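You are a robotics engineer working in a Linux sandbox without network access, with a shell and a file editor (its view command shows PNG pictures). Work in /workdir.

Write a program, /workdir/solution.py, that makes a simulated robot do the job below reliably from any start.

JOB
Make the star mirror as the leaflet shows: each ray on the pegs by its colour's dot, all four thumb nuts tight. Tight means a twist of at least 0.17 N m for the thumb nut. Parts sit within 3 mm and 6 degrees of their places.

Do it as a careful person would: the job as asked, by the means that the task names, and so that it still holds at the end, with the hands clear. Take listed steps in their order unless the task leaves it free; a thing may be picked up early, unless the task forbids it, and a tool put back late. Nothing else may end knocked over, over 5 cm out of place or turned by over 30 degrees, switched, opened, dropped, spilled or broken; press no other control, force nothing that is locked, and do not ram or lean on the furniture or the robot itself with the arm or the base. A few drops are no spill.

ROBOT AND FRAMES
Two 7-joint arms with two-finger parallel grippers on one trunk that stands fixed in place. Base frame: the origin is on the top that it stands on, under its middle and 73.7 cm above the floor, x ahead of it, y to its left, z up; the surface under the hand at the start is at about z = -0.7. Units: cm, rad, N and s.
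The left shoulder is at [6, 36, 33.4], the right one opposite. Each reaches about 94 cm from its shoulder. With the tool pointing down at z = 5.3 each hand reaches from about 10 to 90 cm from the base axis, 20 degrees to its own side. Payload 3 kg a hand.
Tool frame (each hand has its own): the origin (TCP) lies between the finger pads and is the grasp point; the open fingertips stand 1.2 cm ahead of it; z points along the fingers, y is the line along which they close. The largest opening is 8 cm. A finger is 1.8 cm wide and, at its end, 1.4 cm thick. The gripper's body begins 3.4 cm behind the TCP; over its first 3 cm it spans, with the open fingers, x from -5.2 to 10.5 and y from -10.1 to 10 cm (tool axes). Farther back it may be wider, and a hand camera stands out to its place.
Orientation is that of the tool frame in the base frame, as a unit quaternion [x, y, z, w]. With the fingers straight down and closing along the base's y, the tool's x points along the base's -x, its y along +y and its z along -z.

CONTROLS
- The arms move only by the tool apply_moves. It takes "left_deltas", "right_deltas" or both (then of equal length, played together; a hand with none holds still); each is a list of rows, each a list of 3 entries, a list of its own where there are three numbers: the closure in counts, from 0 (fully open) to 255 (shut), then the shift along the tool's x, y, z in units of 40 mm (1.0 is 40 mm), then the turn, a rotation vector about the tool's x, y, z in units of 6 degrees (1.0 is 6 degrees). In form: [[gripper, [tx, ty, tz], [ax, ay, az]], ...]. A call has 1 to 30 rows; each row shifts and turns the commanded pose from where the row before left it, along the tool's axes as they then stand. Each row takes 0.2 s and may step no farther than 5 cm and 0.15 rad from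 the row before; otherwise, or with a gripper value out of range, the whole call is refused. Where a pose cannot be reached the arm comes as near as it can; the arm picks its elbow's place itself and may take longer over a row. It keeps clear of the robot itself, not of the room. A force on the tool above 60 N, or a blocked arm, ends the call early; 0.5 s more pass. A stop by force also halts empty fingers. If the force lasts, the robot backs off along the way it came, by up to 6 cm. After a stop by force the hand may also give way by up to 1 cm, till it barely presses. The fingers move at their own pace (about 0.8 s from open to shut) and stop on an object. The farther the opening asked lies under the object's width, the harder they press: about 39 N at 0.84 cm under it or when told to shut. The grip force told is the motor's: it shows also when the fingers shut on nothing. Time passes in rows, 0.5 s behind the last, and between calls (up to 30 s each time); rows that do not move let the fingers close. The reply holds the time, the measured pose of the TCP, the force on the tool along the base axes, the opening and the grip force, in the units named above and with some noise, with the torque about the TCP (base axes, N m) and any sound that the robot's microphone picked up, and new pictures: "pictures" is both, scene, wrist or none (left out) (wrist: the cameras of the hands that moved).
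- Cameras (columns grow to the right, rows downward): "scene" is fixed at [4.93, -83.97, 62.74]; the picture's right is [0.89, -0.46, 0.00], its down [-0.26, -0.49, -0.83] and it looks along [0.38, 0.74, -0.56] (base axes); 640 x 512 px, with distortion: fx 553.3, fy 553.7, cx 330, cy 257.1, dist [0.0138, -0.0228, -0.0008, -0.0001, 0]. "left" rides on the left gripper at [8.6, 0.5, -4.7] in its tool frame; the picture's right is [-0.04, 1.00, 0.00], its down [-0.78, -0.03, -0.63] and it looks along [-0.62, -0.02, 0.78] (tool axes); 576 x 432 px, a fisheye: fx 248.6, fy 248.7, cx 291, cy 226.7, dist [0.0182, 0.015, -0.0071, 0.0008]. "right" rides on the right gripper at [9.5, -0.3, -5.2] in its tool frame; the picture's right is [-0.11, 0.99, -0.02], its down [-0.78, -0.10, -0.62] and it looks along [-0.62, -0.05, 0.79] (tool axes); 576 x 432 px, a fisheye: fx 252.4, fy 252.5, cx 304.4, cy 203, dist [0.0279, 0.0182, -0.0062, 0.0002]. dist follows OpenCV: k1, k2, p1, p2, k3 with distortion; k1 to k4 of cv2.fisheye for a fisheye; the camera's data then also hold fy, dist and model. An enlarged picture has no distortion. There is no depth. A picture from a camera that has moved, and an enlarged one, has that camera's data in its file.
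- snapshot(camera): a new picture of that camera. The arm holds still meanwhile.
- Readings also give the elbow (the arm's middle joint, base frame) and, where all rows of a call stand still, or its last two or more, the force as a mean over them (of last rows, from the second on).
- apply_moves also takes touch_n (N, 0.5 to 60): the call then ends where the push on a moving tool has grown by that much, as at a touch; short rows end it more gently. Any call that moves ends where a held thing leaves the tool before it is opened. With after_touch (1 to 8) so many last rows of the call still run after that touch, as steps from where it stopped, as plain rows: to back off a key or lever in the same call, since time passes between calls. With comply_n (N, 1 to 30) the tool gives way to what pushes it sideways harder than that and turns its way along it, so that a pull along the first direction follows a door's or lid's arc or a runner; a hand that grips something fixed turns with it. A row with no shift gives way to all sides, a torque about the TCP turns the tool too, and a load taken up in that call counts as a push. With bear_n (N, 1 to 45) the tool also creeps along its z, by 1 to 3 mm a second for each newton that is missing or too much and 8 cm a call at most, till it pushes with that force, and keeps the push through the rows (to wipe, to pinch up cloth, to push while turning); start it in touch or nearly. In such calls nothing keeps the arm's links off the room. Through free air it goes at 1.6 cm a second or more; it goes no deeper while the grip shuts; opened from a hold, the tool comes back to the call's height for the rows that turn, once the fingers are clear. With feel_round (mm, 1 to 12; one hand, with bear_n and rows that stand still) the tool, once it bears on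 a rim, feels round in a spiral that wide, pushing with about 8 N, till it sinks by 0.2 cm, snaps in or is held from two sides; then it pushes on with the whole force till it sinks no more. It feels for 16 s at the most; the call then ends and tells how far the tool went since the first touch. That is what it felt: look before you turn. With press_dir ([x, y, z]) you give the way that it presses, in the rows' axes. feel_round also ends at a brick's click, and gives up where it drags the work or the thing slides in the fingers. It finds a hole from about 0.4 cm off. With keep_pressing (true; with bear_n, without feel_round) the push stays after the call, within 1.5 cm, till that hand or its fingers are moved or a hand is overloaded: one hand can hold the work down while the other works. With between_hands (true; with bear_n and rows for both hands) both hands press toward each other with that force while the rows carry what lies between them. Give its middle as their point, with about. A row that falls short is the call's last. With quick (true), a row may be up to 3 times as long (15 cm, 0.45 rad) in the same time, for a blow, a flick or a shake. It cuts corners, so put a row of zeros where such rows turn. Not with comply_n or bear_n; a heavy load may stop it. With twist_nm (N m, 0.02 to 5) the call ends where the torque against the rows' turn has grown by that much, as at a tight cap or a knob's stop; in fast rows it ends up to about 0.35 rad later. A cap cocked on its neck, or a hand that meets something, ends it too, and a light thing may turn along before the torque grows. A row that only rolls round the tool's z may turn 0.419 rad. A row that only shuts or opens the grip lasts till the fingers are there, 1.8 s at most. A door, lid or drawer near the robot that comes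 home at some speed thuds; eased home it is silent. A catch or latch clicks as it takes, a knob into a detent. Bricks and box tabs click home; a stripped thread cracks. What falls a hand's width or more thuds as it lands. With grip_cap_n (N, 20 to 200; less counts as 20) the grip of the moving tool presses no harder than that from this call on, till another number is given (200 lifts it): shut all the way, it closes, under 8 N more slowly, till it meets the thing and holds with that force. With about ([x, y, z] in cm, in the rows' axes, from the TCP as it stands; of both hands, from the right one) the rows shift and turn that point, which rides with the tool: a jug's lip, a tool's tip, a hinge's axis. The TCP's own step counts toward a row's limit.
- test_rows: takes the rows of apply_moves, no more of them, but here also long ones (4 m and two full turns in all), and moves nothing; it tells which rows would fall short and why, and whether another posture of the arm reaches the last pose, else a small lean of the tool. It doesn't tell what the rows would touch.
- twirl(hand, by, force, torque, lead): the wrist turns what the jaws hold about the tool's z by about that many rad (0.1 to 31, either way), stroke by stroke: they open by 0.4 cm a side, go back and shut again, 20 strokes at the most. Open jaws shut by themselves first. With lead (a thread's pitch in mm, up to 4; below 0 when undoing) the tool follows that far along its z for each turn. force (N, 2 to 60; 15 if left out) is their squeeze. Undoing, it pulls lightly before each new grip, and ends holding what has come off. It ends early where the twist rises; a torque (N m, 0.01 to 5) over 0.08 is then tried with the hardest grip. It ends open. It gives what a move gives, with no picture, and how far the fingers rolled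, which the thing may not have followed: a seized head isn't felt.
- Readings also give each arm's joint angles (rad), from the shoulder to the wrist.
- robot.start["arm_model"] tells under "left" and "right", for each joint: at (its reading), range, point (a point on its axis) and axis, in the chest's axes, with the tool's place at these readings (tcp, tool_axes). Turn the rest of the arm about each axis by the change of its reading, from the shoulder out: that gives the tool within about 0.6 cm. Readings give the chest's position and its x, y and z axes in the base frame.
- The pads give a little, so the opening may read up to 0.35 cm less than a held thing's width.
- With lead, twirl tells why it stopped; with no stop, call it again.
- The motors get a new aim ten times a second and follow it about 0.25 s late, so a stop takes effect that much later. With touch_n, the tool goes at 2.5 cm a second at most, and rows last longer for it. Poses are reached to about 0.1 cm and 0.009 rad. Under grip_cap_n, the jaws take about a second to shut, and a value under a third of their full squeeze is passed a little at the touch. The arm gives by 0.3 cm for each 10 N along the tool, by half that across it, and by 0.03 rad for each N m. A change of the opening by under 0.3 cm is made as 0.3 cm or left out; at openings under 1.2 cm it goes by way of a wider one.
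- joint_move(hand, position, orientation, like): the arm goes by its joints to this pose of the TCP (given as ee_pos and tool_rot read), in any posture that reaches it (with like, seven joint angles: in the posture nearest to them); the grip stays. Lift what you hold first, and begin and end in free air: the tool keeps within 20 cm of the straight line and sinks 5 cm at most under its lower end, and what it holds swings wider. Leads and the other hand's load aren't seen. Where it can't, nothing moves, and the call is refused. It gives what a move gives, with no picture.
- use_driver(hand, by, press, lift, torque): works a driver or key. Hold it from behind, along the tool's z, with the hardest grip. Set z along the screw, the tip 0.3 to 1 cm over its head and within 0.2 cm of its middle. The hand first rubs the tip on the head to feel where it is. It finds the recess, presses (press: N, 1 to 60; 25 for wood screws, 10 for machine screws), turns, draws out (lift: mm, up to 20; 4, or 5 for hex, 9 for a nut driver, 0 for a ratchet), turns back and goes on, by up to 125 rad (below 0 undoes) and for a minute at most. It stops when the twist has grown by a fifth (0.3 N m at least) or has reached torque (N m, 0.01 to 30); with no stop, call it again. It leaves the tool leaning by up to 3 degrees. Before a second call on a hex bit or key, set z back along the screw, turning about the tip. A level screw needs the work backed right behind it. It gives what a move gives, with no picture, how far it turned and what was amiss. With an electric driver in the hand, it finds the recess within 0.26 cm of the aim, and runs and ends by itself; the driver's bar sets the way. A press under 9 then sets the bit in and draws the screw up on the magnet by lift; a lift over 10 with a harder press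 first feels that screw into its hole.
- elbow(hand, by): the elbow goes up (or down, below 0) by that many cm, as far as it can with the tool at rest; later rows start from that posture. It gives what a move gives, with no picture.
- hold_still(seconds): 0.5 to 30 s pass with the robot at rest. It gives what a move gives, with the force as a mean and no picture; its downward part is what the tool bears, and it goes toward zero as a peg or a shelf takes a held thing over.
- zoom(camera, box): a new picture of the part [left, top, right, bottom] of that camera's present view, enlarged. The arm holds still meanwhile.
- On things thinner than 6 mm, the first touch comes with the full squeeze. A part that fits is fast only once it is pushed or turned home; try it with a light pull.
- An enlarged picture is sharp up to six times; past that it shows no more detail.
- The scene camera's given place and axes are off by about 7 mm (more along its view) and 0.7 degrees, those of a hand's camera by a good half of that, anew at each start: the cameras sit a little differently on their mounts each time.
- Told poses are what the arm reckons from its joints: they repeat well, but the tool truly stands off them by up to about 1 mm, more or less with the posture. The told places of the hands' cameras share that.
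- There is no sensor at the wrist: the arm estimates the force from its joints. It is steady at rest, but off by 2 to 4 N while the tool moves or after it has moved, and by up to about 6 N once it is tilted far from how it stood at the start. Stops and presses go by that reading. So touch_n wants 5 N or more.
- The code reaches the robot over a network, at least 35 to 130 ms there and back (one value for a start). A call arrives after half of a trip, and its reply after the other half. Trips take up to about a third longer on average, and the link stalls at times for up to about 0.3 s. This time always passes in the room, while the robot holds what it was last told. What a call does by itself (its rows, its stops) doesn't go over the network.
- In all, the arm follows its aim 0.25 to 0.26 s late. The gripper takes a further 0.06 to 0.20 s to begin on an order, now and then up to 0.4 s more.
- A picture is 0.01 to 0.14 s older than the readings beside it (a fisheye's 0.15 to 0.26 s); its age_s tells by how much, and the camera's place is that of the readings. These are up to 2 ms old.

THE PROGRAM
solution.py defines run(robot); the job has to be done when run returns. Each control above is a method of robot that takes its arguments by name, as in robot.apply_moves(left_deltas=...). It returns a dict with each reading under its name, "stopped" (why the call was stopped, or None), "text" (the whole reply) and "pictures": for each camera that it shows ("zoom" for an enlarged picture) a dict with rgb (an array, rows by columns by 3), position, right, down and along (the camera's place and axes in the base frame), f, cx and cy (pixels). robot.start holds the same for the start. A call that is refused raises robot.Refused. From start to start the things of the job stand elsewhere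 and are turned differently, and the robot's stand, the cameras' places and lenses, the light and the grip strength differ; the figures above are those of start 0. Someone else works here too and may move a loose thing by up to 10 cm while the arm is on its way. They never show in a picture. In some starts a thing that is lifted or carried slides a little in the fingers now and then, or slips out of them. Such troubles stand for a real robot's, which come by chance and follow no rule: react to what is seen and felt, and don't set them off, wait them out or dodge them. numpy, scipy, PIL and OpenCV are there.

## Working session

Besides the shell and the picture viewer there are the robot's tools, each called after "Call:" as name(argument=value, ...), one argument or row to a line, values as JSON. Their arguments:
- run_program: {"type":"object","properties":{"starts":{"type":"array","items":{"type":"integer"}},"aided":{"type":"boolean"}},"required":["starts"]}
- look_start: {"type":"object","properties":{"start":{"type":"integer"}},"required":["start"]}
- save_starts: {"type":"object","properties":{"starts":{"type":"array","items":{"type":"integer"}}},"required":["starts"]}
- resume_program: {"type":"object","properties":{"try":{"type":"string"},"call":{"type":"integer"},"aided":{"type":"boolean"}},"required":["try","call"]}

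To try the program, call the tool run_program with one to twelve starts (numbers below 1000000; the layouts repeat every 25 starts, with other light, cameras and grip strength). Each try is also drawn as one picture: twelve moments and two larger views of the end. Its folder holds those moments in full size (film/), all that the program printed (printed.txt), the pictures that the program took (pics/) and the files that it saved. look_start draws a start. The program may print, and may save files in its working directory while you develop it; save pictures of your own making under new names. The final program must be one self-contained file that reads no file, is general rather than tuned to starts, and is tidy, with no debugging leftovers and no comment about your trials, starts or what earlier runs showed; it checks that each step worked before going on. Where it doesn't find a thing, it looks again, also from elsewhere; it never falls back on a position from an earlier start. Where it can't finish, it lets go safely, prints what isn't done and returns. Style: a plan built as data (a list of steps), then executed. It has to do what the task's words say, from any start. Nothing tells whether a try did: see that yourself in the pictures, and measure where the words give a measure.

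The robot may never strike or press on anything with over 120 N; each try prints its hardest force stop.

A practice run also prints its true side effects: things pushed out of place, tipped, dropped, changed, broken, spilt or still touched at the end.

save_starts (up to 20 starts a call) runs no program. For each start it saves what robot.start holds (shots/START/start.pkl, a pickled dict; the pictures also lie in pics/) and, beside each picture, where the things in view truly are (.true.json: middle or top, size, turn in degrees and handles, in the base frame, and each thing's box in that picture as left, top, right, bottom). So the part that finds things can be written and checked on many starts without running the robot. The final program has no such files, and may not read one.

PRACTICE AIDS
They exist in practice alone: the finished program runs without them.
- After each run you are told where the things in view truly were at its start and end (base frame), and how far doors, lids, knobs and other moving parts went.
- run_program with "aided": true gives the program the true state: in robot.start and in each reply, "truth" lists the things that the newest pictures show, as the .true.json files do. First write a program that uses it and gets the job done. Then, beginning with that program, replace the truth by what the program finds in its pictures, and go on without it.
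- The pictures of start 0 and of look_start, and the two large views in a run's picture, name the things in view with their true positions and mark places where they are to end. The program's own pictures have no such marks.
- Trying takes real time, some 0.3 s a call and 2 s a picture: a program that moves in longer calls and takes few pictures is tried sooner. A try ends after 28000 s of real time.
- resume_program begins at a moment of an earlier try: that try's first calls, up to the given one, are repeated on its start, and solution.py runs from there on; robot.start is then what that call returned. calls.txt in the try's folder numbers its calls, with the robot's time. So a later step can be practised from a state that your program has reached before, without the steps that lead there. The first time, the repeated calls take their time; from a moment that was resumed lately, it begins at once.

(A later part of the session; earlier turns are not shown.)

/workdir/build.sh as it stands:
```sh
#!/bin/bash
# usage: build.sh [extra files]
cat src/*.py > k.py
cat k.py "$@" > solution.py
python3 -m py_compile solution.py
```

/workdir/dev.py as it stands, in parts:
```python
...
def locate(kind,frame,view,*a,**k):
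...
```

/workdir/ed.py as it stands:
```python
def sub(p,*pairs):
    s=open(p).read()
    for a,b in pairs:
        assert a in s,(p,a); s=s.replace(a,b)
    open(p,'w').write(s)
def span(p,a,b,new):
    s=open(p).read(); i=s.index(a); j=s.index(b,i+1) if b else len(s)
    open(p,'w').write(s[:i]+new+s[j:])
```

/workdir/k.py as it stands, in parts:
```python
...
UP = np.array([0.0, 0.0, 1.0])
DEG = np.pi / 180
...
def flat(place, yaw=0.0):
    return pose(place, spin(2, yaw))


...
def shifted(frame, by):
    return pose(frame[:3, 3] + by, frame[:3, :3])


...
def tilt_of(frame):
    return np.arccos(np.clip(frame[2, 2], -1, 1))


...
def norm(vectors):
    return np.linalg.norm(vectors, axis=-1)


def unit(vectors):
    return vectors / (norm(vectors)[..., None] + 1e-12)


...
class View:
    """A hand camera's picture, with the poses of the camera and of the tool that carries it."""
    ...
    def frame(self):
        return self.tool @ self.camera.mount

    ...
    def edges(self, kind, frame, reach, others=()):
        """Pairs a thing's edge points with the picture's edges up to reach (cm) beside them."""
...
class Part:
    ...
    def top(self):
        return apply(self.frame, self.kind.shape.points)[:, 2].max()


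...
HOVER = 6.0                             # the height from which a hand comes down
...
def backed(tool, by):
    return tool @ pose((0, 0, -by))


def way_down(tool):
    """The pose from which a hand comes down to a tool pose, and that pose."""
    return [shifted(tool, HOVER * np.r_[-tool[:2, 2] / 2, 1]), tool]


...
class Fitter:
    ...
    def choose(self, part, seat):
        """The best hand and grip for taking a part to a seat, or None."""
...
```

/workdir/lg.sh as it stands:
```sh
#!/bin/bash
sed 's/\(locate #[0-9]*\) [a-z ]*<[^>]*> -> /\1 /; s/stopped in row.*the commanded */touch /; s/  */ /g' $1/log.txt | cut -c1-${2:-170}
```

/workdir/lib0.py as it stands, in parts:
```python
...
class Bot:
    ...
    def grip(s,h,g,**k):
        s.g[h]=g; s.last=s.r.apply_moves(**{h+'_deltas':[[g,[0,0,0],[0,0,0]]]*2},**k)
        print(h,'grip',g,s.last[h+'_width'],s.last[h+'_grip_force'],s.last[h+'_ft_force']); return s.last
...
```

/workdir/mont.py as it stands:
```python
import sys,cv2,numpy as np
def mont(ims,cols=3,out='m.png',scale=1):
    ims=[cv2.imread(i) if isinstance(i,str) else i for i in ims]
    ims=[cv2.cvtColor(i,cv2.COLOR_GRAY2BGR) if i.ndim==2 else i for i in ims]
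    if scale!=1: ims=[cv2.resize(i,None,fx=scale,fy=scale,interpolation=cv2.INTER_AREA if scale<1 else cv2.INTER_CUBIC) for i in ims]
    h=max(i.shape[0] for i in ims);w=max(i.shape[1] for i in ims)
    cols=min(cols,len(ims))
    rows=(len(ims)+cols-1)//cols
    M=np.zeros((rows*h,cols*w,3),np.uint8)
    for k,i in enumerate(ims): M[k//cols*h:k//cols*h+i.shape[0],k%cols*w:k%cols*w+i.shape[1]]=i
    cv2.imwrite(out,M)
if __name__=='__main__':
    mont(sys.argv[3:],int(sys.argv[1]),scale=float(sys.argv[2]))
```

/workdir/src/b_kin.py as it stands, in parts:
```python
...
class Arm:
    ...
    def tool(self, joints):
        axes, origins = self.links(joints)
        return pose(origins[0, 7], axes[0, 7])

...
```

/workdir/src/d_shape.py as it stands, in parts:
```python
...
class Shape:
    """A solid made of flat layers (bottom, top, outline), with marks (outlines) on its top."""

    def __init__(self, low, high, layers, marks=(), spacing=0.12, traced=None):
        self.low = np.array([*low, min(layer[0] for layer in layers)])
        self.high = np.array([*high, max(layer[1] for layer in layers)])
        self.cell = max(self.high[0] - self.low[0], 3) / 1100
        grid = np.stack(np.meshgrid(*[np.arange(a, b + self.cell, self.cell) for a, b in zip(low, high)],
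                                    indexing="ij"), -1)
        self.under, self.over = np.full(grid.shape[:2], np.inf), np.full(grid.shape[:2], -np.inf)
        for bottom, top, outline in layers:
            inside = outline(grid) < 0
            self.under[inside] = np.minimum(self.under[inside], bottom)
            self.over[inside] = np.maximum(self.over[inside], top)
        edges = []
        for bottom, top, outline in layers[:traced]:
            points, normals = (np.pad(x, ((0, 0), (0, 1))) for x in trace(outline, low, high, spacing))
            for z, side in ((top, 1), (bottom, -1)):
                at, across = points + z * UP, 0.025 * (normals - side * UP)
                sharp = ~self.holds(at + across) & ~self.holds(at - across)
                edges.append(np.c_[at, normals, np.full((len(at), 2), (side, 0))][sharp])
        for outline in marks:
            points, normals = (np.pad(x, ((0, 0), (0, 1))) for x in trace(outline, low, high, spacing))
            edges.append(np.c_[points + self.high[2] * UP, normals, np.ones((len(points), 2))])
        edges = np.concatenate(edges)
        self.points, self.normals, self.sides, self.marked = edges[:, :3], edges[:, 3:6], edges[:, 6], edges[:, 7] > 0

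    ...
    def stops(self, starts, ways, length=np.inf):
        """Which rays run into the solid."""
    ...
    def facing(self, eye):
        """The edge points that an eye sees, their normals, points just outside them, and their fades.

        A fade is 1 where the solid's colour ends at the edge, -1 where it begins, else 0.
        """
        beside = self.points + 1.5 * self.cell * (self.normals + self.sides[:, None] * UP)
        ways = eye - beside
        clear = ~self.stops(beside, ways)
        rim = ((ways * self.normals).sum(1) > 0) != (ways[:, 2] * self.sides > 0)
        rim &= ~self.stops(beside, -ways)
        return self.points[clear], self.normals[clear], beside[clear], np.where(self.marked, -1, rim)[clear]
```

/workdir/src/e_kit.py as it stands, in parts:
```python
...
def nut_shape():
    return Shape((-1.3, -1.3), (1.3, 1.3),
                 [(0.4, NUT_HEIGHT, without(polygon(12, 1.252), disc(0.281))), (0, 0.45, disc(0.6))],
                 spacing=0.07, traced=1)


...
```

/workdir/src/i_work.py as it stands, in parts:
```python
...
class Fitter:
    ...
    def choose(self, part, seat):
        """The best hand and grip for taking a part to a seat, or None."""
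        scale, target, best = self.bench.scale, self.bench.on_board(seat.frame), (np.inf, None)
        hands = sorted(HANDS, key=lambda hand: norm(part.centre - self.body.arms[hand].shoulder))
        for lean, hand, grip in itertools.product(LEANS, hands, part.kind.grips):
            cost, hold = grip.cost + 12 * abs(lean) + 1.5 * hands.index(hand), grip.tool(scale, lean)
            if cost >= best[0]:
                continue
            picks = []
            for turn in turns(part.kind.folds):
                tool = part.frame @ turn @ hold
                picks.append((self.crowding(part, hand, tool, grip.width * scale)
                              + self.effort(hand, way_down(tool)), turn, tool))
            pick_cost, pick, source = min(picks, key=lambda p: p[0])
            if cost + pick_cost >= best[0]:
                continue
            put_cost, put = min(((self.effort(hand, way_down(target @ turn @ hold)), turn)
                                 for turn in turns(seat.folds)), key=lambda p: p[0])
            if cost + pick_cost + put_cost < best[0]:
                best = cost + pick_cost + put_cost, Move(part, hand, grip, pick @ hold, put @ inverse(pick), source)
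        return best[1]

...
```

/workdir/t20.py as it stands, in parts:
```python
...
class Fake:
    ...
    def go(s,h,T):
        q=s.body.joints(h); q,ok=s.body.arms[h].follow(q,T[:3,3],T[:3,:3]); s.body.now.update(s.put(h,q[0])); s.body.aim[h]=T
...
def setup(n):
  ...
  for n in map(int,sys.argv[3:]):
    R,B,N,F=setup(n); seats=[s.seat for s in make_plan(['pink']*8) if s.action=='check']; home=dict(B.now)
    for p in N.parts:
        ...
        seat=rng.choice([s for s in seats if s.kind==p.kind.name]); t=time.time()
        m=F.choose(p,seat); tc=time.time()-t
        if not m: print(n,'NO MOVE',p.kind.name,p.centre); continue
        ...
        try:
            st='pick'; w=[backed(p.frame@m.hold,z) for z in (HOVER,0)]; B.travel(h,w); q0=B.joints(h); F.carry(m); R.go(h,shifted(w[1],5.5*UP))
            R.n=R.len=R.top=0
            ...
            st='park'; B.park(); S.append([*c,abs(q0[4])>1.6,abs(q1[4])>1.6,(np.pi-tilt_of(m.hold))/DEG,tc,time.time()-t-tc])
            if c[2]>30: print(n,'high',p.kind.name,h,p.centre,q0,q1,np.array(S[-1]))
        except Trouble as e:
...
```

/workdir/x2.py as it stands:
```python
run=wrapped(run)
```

Call:
run_program(
  starts=[0,30],
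)

```text
start 0: the program ran to its end; ended at 132 s after 123 calls; force stops 0; side effects: none; picture: runs/024_start0/film.png
truly, at the start (base frame, cm): forked ray middle [28.1, 21.5, 1.1], turned 15.0 degrees; forked ray middle [31.0, -22.4, 1.1], turned -166.0 degrees; forked ray middle [45.6, -29.5, 1.1], turned 16.0 degrees; forked ray middle [44.6, -21.1, 1.1], turned -1.0 degrees; forked ray middle [28.0, 14.0, 1.1], turned 10.0 degrees; forked ray middle [41.9, 22.4, 1.1], turned 15.0 degrees; forked ray middle [42.8, 14.8, 1.1], turned 170.0 degrees; forked ray middle [31.9, -29.9, 1.1], turned -174.0 degrees; hanger strap middle [41.4, 31.8, 1.1], turned 68.0 degrees; round mirror middle [27.0, -41.5, 0.9], turned -39.0 degrees; clamp ring middle [46.4, -38.0, 1.2], turned -102.0 degrees; thumb nut middle [24.6, 34.8, 0.8], turned -161.0 degrees; thumb nut middle [31.5, 30.2, 0.8], turned -47.0 degrees; thumb nut middle [28.6, 39.0, -0.1], turned 166.0 degrees; leaflet middle [64.8, -1.3, 13.5], turned -87.0 degrees; eight-sided backboard middle [36.8, -3.9, 1.6], turned -86.0 degrees
truly, at the end (base frame, cm): forked ray middle [28.1, 21.5, 1.1], turned 15.0 degrees; forked ray middle [31.0, -22.4, 1.1], turned -166.0 degrees; forked ray middle [45.6, -29.5, 1.1], turned 16.0 degrees; forked ray middle [44.6, -21.1, 1.1], turned -1.0 degrees; forked ray middle [28.0, 14.0, 1.1], turned 10.0 degrees; forked ray middle [41.9, 22.4, 1.1], turned 15.0 degrees; forked ray middle [42.8, 14.8, 1.1], turned 170.0 degrees; forked ray middle [31.9, -29.9, 1.1], turned -174.0 degrees; hanger strap middle [41.4, 31.8, 1.1], turned 68.0 degrees; round mirror middle [27.0, -41.5, 0.9], turned -39.0 degrees; clamp ring middle [46.4,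 -38.0, 1.2], turned -102.0 degrees; thumb nut middle [37.0, -8.0, 2.9], turned -177.0 degrees; thumb nut middle [24.6, 34.8, 0.8], turned -161.0 degrees; thumb nut middle [31.5, 30.2, 0.8], turned -47.0 degrees; thumb nut middle [28.6, 39.0, -0.1], turned 166.0 degrees

start 30: the program ran to its end; ended at 120 s after 110 calls; force stops 0; side effects: none; picture: runs/024_start30/film.png
truly, at the start (base frame, cm): forked ray middle [42.3, -14.5, 1.0], turned 1.0 degrees; forked ray middle [27.0, 21.8, 1.0], turned 179.0 degrees; forked ray middle [40.5, 30.4, 1.0], turned 178.0 degrees; forked ray middle [27.0, 29.4, 1.0], turned 172.0 degrees; forked ray middle [28.2, -23.4, 1.0], turned 3.0 degrees; forked ray middle [28.7, -14.9, 1.0], turned 2.0 degrees; forked ray middle [40.5, 22.1, 1.0], turned 6.0 degrees; forked ray middle [42.7, -22.3, 1.0], turned -176.0 degrees; hanger strap middle [39.8, 39.2, 1.0], turned -81.0 degrees; round mirror middle [28.5, -35.0, 0.8], turned -3.0 degrees; clamp ring middle [43.5, -31.4, 1.1], turned -61.0 degrees; thumb nut middle [19.9, 38.1, 0.7], turned -117.0 degrees; thumb nut middle [22.2, 43.4, 0.7], turned 148.0 degrees; thumb nut middle [27.7, 34.0, 0.7], turned 176.0 degrees; thumb nut middle [32.7, 48.6, -0.2], turned 150.0 degrees; leaflet middle [62.9, 7.1, 12.5], turned -89.0 degrees
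truly, at the end (base frame, cm): forked ray middle [42.3, -14.5, 1.0], turned 1.0 degrees; forked ray middle [27.0, 21.8, 1.0], turned 179.0 degrees; forked ray middle [40.5, 30.4, 1.0], turned 178.0 degrees; forked ray middle [27.0, 29.4, 1.0], turned 172.0 degrees; forked ray middle [28.2, -23.4, 1.0], turned 3.0 degrees; forked ray middle [28.7, -14.9, 1.0], turned 2.0 degrees; forked ray middle [40.5, 22.1, 1.0], turned 6.0 degrees; forked ray middle [42.7, -22.3, 1.0], turned -176.0 degrees; hanger strap middle [39.8, 39.2, 1.0], turned -81.0 degrees; round mirror middle [28.5, -35.0, 0.8], turned -3.0 degrees; clamp ring middle [43.5, -31.4, 1.1], turned -61.0 degrees; thumb nut middle [34.8, -0.8, 3.0], turned -88.0 degrees; thumb nut middle [22.2, 43.4, 0.7], turned 148.0 degrees; thumb nut middle [27.7, 34.0, 0.7], turned 176.0 degrees; thumb nut middle [32.7, 48.6, -0.2], turned 150.0 degrees
```

```bash
cd /workdir && for s in 0 30; do ./lg.sh runs/024_start$s 230 | sed -n '/^fit/,$p' | head -32; done
```

```text
fit thumb nut at 270 @81 #94
 survey [thumb nut] @81 #94
 choose thumb nut<9.95 24.96 -0.56 y12.1 t0.0> thumb nut at 270 -> {left thumb nut<9.95 24.96 -0.56 y12.1 t0.0> <0.13 -0.47 1.93 y105.0 t56.0>}
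 pick {left thumb nut<9.95 24.96 -0.56 y12.1 t0.0> <0.13 -0.47 1.93 y105.0 t56.0>} @81 #94
 locate #98 S0.87<9.87 25.46 -0.69 y12.8 t5.0> d [ 0.03 0.51 -0.13 4.73 1.55 0.6 ] 0.2s
 locate #102 S0.94<9.97 25.38 -0.62 y12.7 t0.3> d [ 0.06 -0.06 0.07 -0.15 0.31 -0.03] 0.1s
 closed 2.05 39.40 [-0.4 -0.5 -2.5] <10.28 24.90 1.36 y117.7 t56.1> [ 0.77 0.28 -0.15 0.15]
 insert {left thumb nut<9.97 25.38 -0.62 y12.7 t0.0> <0.13 -0.47 1.93 y105.0 t56.0>} thumb nut at 270 @113 #107
 locate #109 S0.92<11.11 23.32 5.35 y22.3 t0.5> d [ 0. 0.14 -0.01 -0.37 -0.41 9.48] 0.1s
 board #112 0.93 [-0.08 -0.01 0.03 -0.05] 
 locate #115 S0.95<36.98 -7.99 4.70 y64.5 t0.2> d [ 0.01 -0.01 -0.05 0.12 -0.11 -0.04] 0.1s
 #117 apply_moves touch <37.63 -8.17 4.37 y159.7 t56.2>
 board #121 0.94 [-0.01 -0.06 -0.02 -0.19] 
 locate #122 S0.95<36.98 -7.95 2.37 y63.6 t1.1> d [-0.01 0. -0.19 0.59 -0.91 -0.85] 0.1s
 offsets [0.05 0.01 0.43]
 confirm left thumb nut<36.99 -7.95 2.56 y64.5 t0.0> thumb nut at 270 -> True
END 139.90379762649536 131.8
fit thumb nut at 270 @80 #82
 survey [thumb nut] @80 #82
 choose thumb nut<19.93 38.12 0.12 y2.6 t0.0> thumb nut at 270 -> {right thumb nut<19.93 38.12 0.12 y2.6 t0.0> <0.06 -0.06 2.02 y135.0 t40.0>}
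 pick {right thumb nut<19.93 38.12 0.12 y2.6 t0.0> <0.06 -0.06 2.02 y135.0 t40.0>} @80 #82
 locate #87 S0.94<19.94 38.10 0.13 y2.8 t0.5> d [ 0.01 -0.02 0. 0.35 0.28 0.17] 0.1s
 locate #90 S0.95<20.00 38.04 0.05 y2.8 t3.5> d [ 0.05 -0.07 -0.08 -2.47 -2.45 -0.08] 0.1s
 closed 2.05 66.20 [-2.8 0.3 -0.6] <20.20 37.91 2.32 y137.7 t39.9> [1.04 0.35 0.72 1.33]
 insert {right thumb nut<19.97 38.06 0.05 y2.8 t0.0> <0.06 -0.06 2.02 y135.0 t40.0>} thumb nut at 270 @104 #94
 locate #96 S0.86<21.26 36.84 6.04 y11.3 t1.5> d [-0.27 0.25 -0.19 -0.08 -1.44 8.58] 0.2s
 board #99 0.95 [ 0.03 -0.01 0.01 0.07] 
 locate #102 S0.95<35.07 -0.91 4.46 y32.5 t7.4> d [ 0.09 -0.16 -0.18 -5.65 -4.87 -0.14] 0.1s
 #104 apply_moves touch <35.44 -1.07 4.64 y158.6 t47.3>
 board #108 0.96 [-0.05 -0.01 0.02 -0.17] 
 locate #109 S0.94<34.82 -0.83 2.37 y32.3 t0.4> d [-0.06 0.03 -0.08 0.35 0.19 -0.16] 0.1s
 offsets [0.01 0. 0.49]
 confirm right thumb nut<34.88 -0.83 2.46 y32.5 t0.0> thumb nut at 270 -> True
END 116.5131254196167 119.6
```

```bash
cd /workdir && python3 mont.py 4 0.6 runs/024_start30/v00{87,90,96}.jpg runs/024_start30/v0102.jpg runs/024_start0/v0{098,102,109,115}.jpg
```

```text
(no output)
```

View /workdir/m.png

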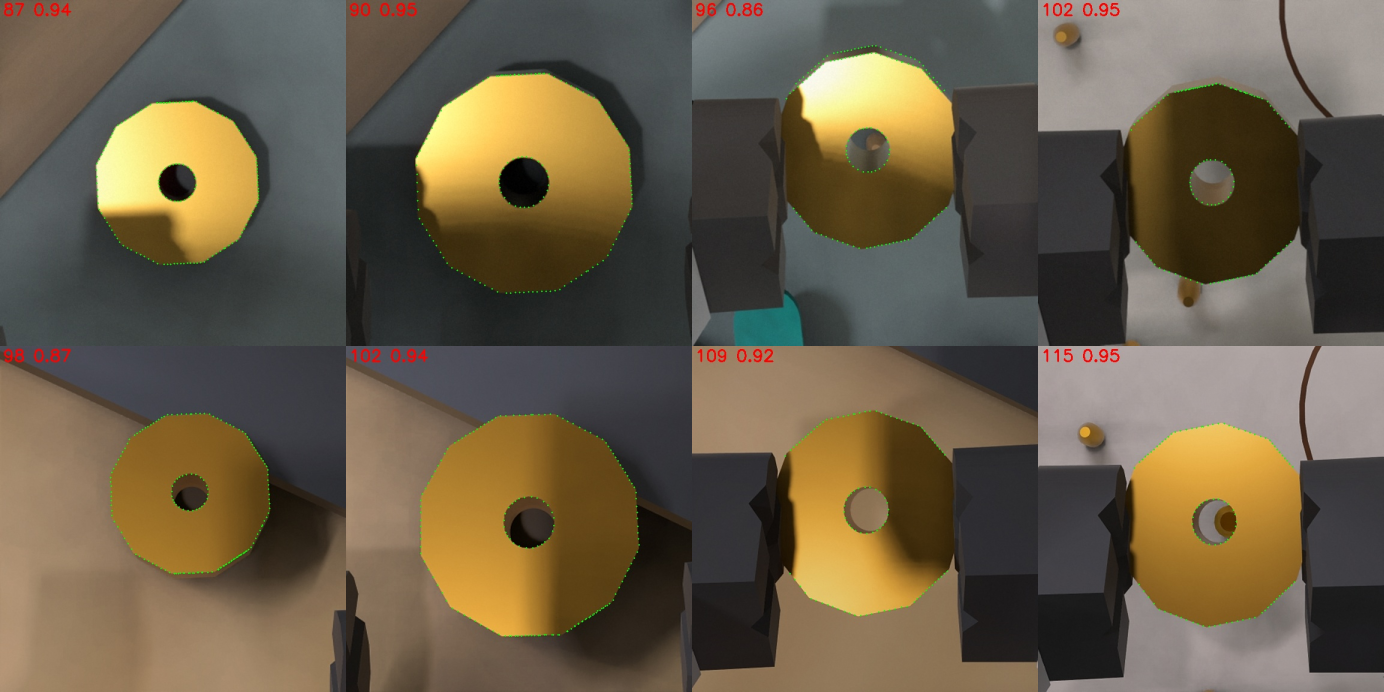

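```bash
cd /workdir && python3 - <<'E'
from ed import *
sub('src/d_shape.py',
('''with marks (outlines) on its top."""
''','''with marks (outlines) on its top.

    Only the first traced layers have edges. A side seen flatter than glancing (rad) just mirrors the ground.
    """
'''),
('''spacing=0.12, traced=None):
''','''spacing=0.12, traced=None, glancing=-1.0):
        self.glancing = glancing
'''),
('''        clear = ~self.stops(beside, ways)
''','''        clear = ~self.stops(beside, ways) & ((self.sides > 0) | ((unit(ways) * self.normals).sum(1) > self.glancing))
'''))
sub('src/e_kit.py',('spacing=0.07, traced=1)','spacing=0.07, traced=1, glancing=0.35)'))
E
./build.sh dev.py x2.py; cat > t24.py <<'E'
from t20 import *
import re
def load(f):
    d=json.load(open(f[:-4]+'.json')); d['rgb']=cv2.imread(f)[...,::-1]; return d
out=[]
for run in sys.argv[1:]:
    n=int(run.split('start')[1].strip('/'))%25; R,B,N,F=setup(n); kind=N.kit['thumb nut']; held=False
    for l in open(run+'/log.txt'):
        m=re.search(r'locate #(\d+) thumb nut <(\S+) (\S+) (\S+) y(\S+) t\S+> -> S(\S+)<(\S+) (\S+) (\S+) y(\S+) t(\S+)>',l)
        if not m or float(m[6])<.55: continue
        d=load(run+'/pics/%03d_zoom.png'%int(m[1])); V=View(d,N.cameras['left'],8); V.behind_hand=lambda p:np.zeros(p.shape[:-1],bool)
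        f=flat([float(x) for x in m.group(7,8,9)],float(m[10])*DEG); row=[np.arccos(unit(V.frame[:3,3]-f[:3,3])[2])/DEG,norm(V.frame[:3,3]-f[:3,3])]
        for g in (-1,.25,.35,.5):
            kind.shape.glancing=g; r=locate(kind,f,V,.8,.3,tilts=(.3,)); row+=[r.score,tilt_of(r.frame)/DEG]
        out.append(row)
o=np.array(out)
for a,b in ((0,12),(12,25),(25,45),(45,90)):
    s=o[(o[:,0]>a)&(o[:,0]<=b)]
    if len(s): print(a,b,len(s),s.mean(0),'\n      max tilt',s[:,3::2].max(0),'min score',s[:,2::2].min(0))
E
python3 t24.py runs/022* runs/024* runs/016_start27 runs/016_start30
```

```text
Traceback (most recent call last):
  File "/workdir/t24.py", line 11, in <module>
    d=load(run+'/pics/%03d_zoom.png'%int(m[1])); V=View(d,N.cameras['left'],8); V.behind_hand=lambda p:np.zeros(p.shape[:-1],bool)
  File "/workdir/t24.py", line 4, in load
    d=json.load(open(f[:-4]+'.json')); d['rgb']=cv2.imread(f)[...,::-1]; return d
                ~~~~^^^^^^^^^^^^^^^^
FileNotFoundError: [Errno 2] No such file or directory: 'runs/022_start0/pics/082_zoom.json'
```

```bash
cd /workdir; grep -n glancing src/*.py | cut -c1-120; ls runs/022_start0/pics | grep "^08" | tr '\n' ' '; sed -i "s|if not m or float(m\[6\])<.55: continue|if not m or float(m[6])<.55 or not glob.glob(run+'/pics/%03d_zoom.png'%int(m[1])): continue|" t24.py; python3 t24.py runs/022* runs/024* runs/016_start27 runs/016_start30
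```

```text
src/d_shape.py:56:    Only the first traced layers have edges. A side seen flatter than glancing (rad) just mirrors the 
src/d_shape.py:59:    def __init__(self, low, high, layers, marks=(), spacing=0.12, traced=None, glancing=-1.0):
src/d_shape.py:60:        self.glancing = glancing
src/d_shape.py:127:        clear = ~self.stops(beside, ways) & ((self.sides > 0) | ((unit(ways) * self.normals).sum(1) >
src/e_kit.py:48:                 spacing=0.07, traced=1, glancing=0.35)
080_zoom.json 080_zoom.png 081_zoom.json 081_zoom.png 084_zoom.json 084_zoom.png 085_zoom.json 085_zoom.png 087_zoom.json 087_zoom.png 088_zoom.json 088_zoom.png 089_zoom.json 089_zoom.png 0 12 3 [ 8.86 54.17  0.32  1.27  0.31  0.7   0.31  0.7   0.31  0.7 ] 
      max tilt [3.82 2.11 2.11 2.11] min score [0. 0. 0. 0.]
12 25 14 [19.59 53.87  0.26  4.68  0.26  4.92  0.27  5.08  0.27  2.91] 
      max tilt [28.32 43.45 41.38 16.41] min score [0. 0. 0. 0.]
25 45 1 [26.1  53.45  0.06 10.77  0.05 12.41  0.06  7.77  0.02  0.37] 
      max tilt [10.77 12.41  7.77  0.37] min score [0.06 0.05 0.06 0.02]
45 90 13 [57.25 77.68  0.    0.    0.    0.    0.    0.    0.    0.  ] 
      max tilt [0. 0. 0. 0.] min score [0. 0. 0. 0.]
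```

```bash
cd /workdir && python3 - <<'E'
from ed import *
sub('t24.py',(" or not glob.glob(run+'/pics/%03d_zoom.png'%int(m[1]))",""),("load(run+'/pics/%03d_zoom.png'%int(m[1]))","load(pic(run,int(m[1])))"),
("out=[]","""def pic(run,k):
    small=lambda f:cv2.resize(cv2.imread(f),(32,32),interpolation=cv2.INTER_AREA).astype(float)
    v=small(run+'/v%04d.jpg'%k); fs=[f for j in range(k-2,k+40) for f in glob.glob(run+'/pics/%03d_zoom.png'%j)]
    return min(fs,key=lambda f:np.abs(small(f)-v).mean())
out=[]"""))
E
timeout 500 python3 t24.py runs/022* runs/024* runs/016_start27 runs/016_start30
```

```text
Traceback (most recent call last):
  File "/workdir/t24.py", line 15, in <module>
    d=load(pic(run,int(m[1]))); V=View(d,N.cameras['left'],8); V.behind_hand=lambda p:np.zeros(p.shape[:-1],bool)
           ~~~^^^^^^^^^^^^^^^
  File "/workdir/t24.py", line 8, in pic
    return min(fs,key=lambda f:np.abs(small(f)-v).mean())
ValueError: min() iterable argument is empty
```

```bash
cd /workdir && for r in runs/022* runs/024* runs/016_start27 runs/016_start30; do echo $r $(ls $r/pics | wc -l) $(ls $r/pics | tail -1) $(wc -l < $r/calls.txt); done; df -h /workdir | tail -1; du -sh runs; sed -i 's|    return min(fs,key=lambda f:np.abs(small(f)-v).mean())|    fs=[f for f in fs if np.abs(small(f)-v).mean()<3]; return min(fs,key=lambda f:np.abs(small(f)-v).mean(),default=None)|; s|if not m or float(m\[6\])<.55: continue|if not m or float(m[6])<.55 or not pic(run,int(m[1])): continue|' t24.py; timeout 500 python3 t24.py runs/022* runs/024* runs/016_start27 runs/016_start30
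```

```text
runs/022_start0 116 146_zoom.png 129
runs/022_start5 96 128_zoom.png 110
runs/024_start0 118 144_zoom.png 123
runs/024_start30 94 129_zoom.png 110
runs/016_start27 418 953_zoom.png 951
runs/016_start30 320 780_zoom.png 729
/dev/vda        252G  3.3G   78G   4% /
1.8G	runs
0 12 31 [ 7.19 30.12  0.89  3.42  0.84  2.4   0.81  2.64  0.81  2.64] 
      max tilt [11.93 28.3  28.88 28.88] min score [0.2  0.11 0.11 0.11]
12 25 14 [18.9  50.64  0.83  1.67  0.82  2.21  0.83  1.32  0.75  2.23] 
      max tilt [16.25 18.12  5.41 11.49] min score [0.5  0.3  0.32 0.1 ]
45 90 1 [45.1  15.1   0.94  0.16  0.94  0.16  0.94  0.16  0.94  0.16] 
      max tilt [0.16 0.16 0.16 0.16] min score [0.94 0.94 0.94 0.94]
```

```bash
cd /workdir && sed -i 's|        out.append(row)|        out.append(row); row[1]<25 and print(run[5:],m[1],"was",m[11],np.array(row))|; s|mean()<3\]|mean()<6]|' t24.py; timeout 500 python3 t24.py runs/022* runs/024* | grep was
```

```text
022_start0 98 was 0.2 [10.77 18.12  0.87  0.55  0.89  0.4   0.89  0.4   0.89  0.4 ]
022_start0 101 was 4.7 [ 9.11 12.75  0.88  0.54  0.9   0.64  0.9   0.64  0.9   0.64]
022_start0 111 was 4.6 [ 7.86 17.81  0.92  4.99  0.9   0.62  0.9   0.62  0.9   0.62]
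022_start0 114 was 0.2 [ 5.97 12.57  0.92  0.71  0.94  1.61  0.94  1.61  0.94  1.61]
022_start0 121 was 0.1 [ 9.85 17.9   0.87  0.5   0.89  0.7   0.89  0.7   0.89  0.7 ]
022_start0 124 was 0.1 [ 8.7  12.68  0.82  0.57  0.9   0.59  0.9   0.59  0.9   0.59]
022_start5 87 was 0.3 [ 3.51 17.89  0.96  0.47  0.96  0.91  0.96  0.91  0.96  0.91]
022_start5 90 was 0.5 [ 1.82 12.99  0.98  0.7   0.98  0.7   0.98  0.7   0.98  0.7 ]
022_start5 96 was 1.4 [ 6.48 12.02  0.87  1.27  0.86  0.62  0.86  0.62  0.86  0.62]
022_start5 102 was 0.1 [ 5.54 12.02  0.86  0.84  0.85  0.97  0.85  0.97  0.85  0.97]
022_start5 109 was 0.2 [ 4.22 16.53  0.95  0.43  0.95  0.56  0.95  0.56  0.95  0.56]
024_start0 98 was 5.0 [ 8.36 18.02  0.87  5.45  0.89  0.83  0.89  0.83  0.89  0.83]
024_start0 102 was 0.3 [ 4.94 12.59  0.94  0.61  0.94  0.68  0.94  0.68  0.94  0.68]
024_start0 109 was 0.5 [ 2.97 11.77  0.81  0.59  0.81  0.61  0.81  0.61  0.81  0.61]
024_start0 115 was 0.2 [ 2.97 11.78  0.82  0.88  0.82  0.88  0.82  0.88  0.82  0.88]
024_start0 122 was 1.1 [ 2.17 16.4   0.95  1.26  0.95  1.26  0.95  1.26  0.95  1.26]
024_start30 87 was 0.5 [ 5.57 17.67  0.96  0.68  0.95  0.97  0.13  7.83  0.13  7.83]
024_start30 90 was 3.5 [11.66 13.21  0.95  3.26  0.13  5.52  0.13  5.52  0.13  5.52]
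024_start30 96 was 1.5 [15.88 12.21  0.76  1.29  0.46  8.23  0.5   5.41  0.23 11.49]
024_start30 102 was 7.4 [16.35 12.41  0.5  16.25  0.3  18.12  0.32  5.11  0.32  5.11]
024_start30 109 was 0.4 [ 6.38 16.55  0.2   5.3   0.22 28.3   0.23 28.88  0.23 28.88]
```

```bash
cd /workdir && sed -i 's|locate(kind,f,V,.8,.3|locate(kind,f,V,1.6,.3|' t24.py; timeout 500 python3 t24.py runs/024_start30 | grep was
```

```text
024_start30 87 was 0.5 [ 5.57 17.67  0.96  1.05  0.96  0.94  0.96  0.94  0.96  0.94]
024_start30 90 was 3.5 [11.66 13.21  0.95  3.27  0.93  0.51  0.93  0.51  0.93  0.51]
024_start30 96 was 1.5 [15.88 12.21  0.79  8.99  0.77  1.21  0.77  1.25  0.77  1.25]
024_start30 102 was 7.4 [16.35 12.41  0.83  7.2   0.78  1.05  0.78  1.05  0.78  1.05]
024_start30 109 was 0.4 [ 6.38 16.55  0.94  0.63  0.95  0.44  0.95  0.44  0.95  0.44]
```

```bash
cd /workdir && python3 - <<'E'
from ed import *
sub('t20.py',("w=[backed(p.frame@m.hold,z) for z in (HOVER,0)]","w=way_down(m.source)"),("R.go(h,shifted(w[1],5.5*UP))","R.go(h,w[0])"),
("        m=F.choose(p,seat); tc","        B.clutter=[(u.centre,u.kind.shape.radius,u.top+.3) for u in N.parts if 'nut' in u.kind.name or 'nut' not in p.kind.name]\n        m=F.choose(p,seat); tc"),
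("            if c[2]>30:","            if c[2]>30 or S[-1][5]>15:"))
E
./build.sh dev.py x2.py; (timeout 560 python3 t20.py 0 0 0 1 2 3 4 5 > o1.txt & timeout 560 python3 t20.py 0 0 6 7 8 9 10 11 > o2.txt; wait); cat o1.txt o2.txt | cut -c1-220
```

```text
Traceback (most recent call last):
  File "/workdir/t20.py", line 42, in <module>
    seat=rng.choice([s for s in seats if s.kind==p.kind.name]); t=time.time()
  File "numpy/random/_generator.pyx", line 869, in numpy.random._generator.Generator.choice
ValueError: a cannot be empty unless no samples are taken
Traceback (most recent call last):
  File "/workdir/t20.py", line 42, in <module>
    seat=rng.choice([s for s in seats if s.kind==p.kind.name]); t=time.time()
  File "numpy/random/_generator.pyx", line 869, in numpy.random._generator.Generator.choice
ValueError: a cannot be empty unless no samples are taken
```

```bash
cd /workdir && sed -i "s/if s.action=='check'\]; home/if s.action=='fit']; home/" t20.py; (timeout 560 python3 t20.py 0 0 0 1 2 3 4 5 > o1.txt & timeout 560 python3 t20.py 0 0 6 7 8 9 10 11 > o2.txt; wait); cat o1.txt o2.txt | cut -c1-220
```

```text
5 high thumb nut right [19.9  38.1   0.61] [0.75 1.   0.66 1.58 0.27 0.49 1.59] [ 1.02  0.49  0.18  2.04 -0.51  1.27 -0.33] [ 2.    1.92  9.83  0.    0.   40.    1.68  0.07]
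89 moves len top flip flip lean tchoose troute
[1.1  1.57 8.96 0.08 0.   1.57 0.49 0.07]
[[ 1.    1.37  8.56  0.    0.    0.    0.26  0.07]
 [ 1.    2.89 10.27  0.    0.   10.    1.35  0.09]
 [ 3.    4.24 15.01  1.    0.   40.    1.75  0.16]]
7 high pink ray left [21.37 43.26  0.98] [-0.38 -0.02  0.04  2.93 -0.13  0.92 -0.05] [0.33 0.44 0.11 2.18 0.1  1.22 0.15] [ 1.    0.75  8.38  0.    0.   40.    0.44  0.05]
8 high thumb nut left [17.3  55.3   0.83] [-1.09 -0.02 -0.01  2.87  0.13  0.8   0.07] [ 1.09 -0.04 -0.4   2.81 -0.39  0.85 -0.25] [ 1.    2.18 10.08  0.    0.   30.    2.05  0.06]
8 high thumb nut left [16.7  62.2   0.83] [-1.23  0.01  0.09  2.83 -0.2   0.64 -0.17] [ 0.6  -0.1  -0.12  2.89  0.12  0.69  0.15] [ 1.    1.82 10.02  0.    0.   20.    2.23  0.06]
8 high thumb nut left [27.   55.8   0.83] [-0.7   0.02 -0.1   2.81  0.18  0.64  0.15] [ 0.6  -0.1  -0.12  2.89  0.12  0.69  0.15] [ 1.    1.3  10.02  0.    0.   20.    1.91  0.06]
8 high thumb nut left [30.7  65.3   0.83] [-0.89  0.22  0.04  2.5  -0.1   0.76 -0.09] [ 0.6  -0.1  -0.12  2.89  0.12  0.69  0.15] [ 1.    1.49 10.02  0.    0.   20.    2.18  0.06]
10 high thumb nut left [14.9  60.7   0.81] [-1.25 -0.04 -0.04  2.9   0.24  0.61  0.19] [-0.04 -0.07  0.32  2.85  0.1   0.71  0.03] [ 1.    1.21  9.98  0.    0.   20.    2.13  0.11]
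11 high mirror left [ 16.8  -25.5   -0.02] [ 0.72  0.82  0.66  1.79 -0.2   0.83  1.27] [ 0.73  0.21 -0.08  2.49 -0.16  0.77 -0.25] [ 2.    1.52  8.97  0.    0.   20.    1.51  0.06]
89 moves len top flip flip lean tchoose troute
[1.1  1.86 8.85 0.12 0.04 2.7  0.59 0.08]
[[ 1.    1.6   8.5   0.    0.    0.    0.29  0.07]
 [ 1.    3.17 10.03  1.    0.   10.    1.73  0.11]
 [ 3.    4.4  14.41  1.    1.   40.    2.23  0.24]]
```

```bash
cd /workdir && python3 - <<'E'
from ed import *
sub('src/i_work.py',('''            cost, hold = grip.cost + 12 * abs(lean) + 1.5 * hands.index(hand), grip.tool(scale, lean)
''','''            cost = grip.cost + (9 + 2.5 * part.kind.shape.radius) * abs(lean) + 1.5 * hands.index(hand)
'''),('''            picks = []
''','''            hold, picks = grip.tool(scale, lean), []
'''))
E
./build.sh dev.py x2.py; timeout 500 python3 t20.py 0 0 7
```

```text
7 high thumb nut left [14.4  49.    0.71] [-0.94 -0.03  0.06  2.95 -0.13  0.92 -0.05] [ 0.23  0.13 -0.01  2.62  0.48  1.03  0.27] [ 1.    1.17  9.83  0.    0.   40.    2.17  0.08]
7 high thumb nut left [24.4  54.7   0.71] [-1.06 -0.03  0.3   2.89 -0.13  0.62 -0.13] [ 0.15 -0.03  0.41  2.82 -0.29  0.67 -0.33] [ 1.    1.2   9.77  0.    0.   20.    2.22  0.07]
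15 moves len top flip flip lean tchoose troute
[1.07 1.85 9.08 0.07 0.07 6.   0.66 0.08]
[[ 1.    1.52  8.    0.    0.    0.    0.25  0.07]
 [ 1.    3.45  9.81  0.    0.   16.    1.83  0.14]
 [ 2.    3.92 16.64  1.    1.   40.    2.22  0.19]]
```

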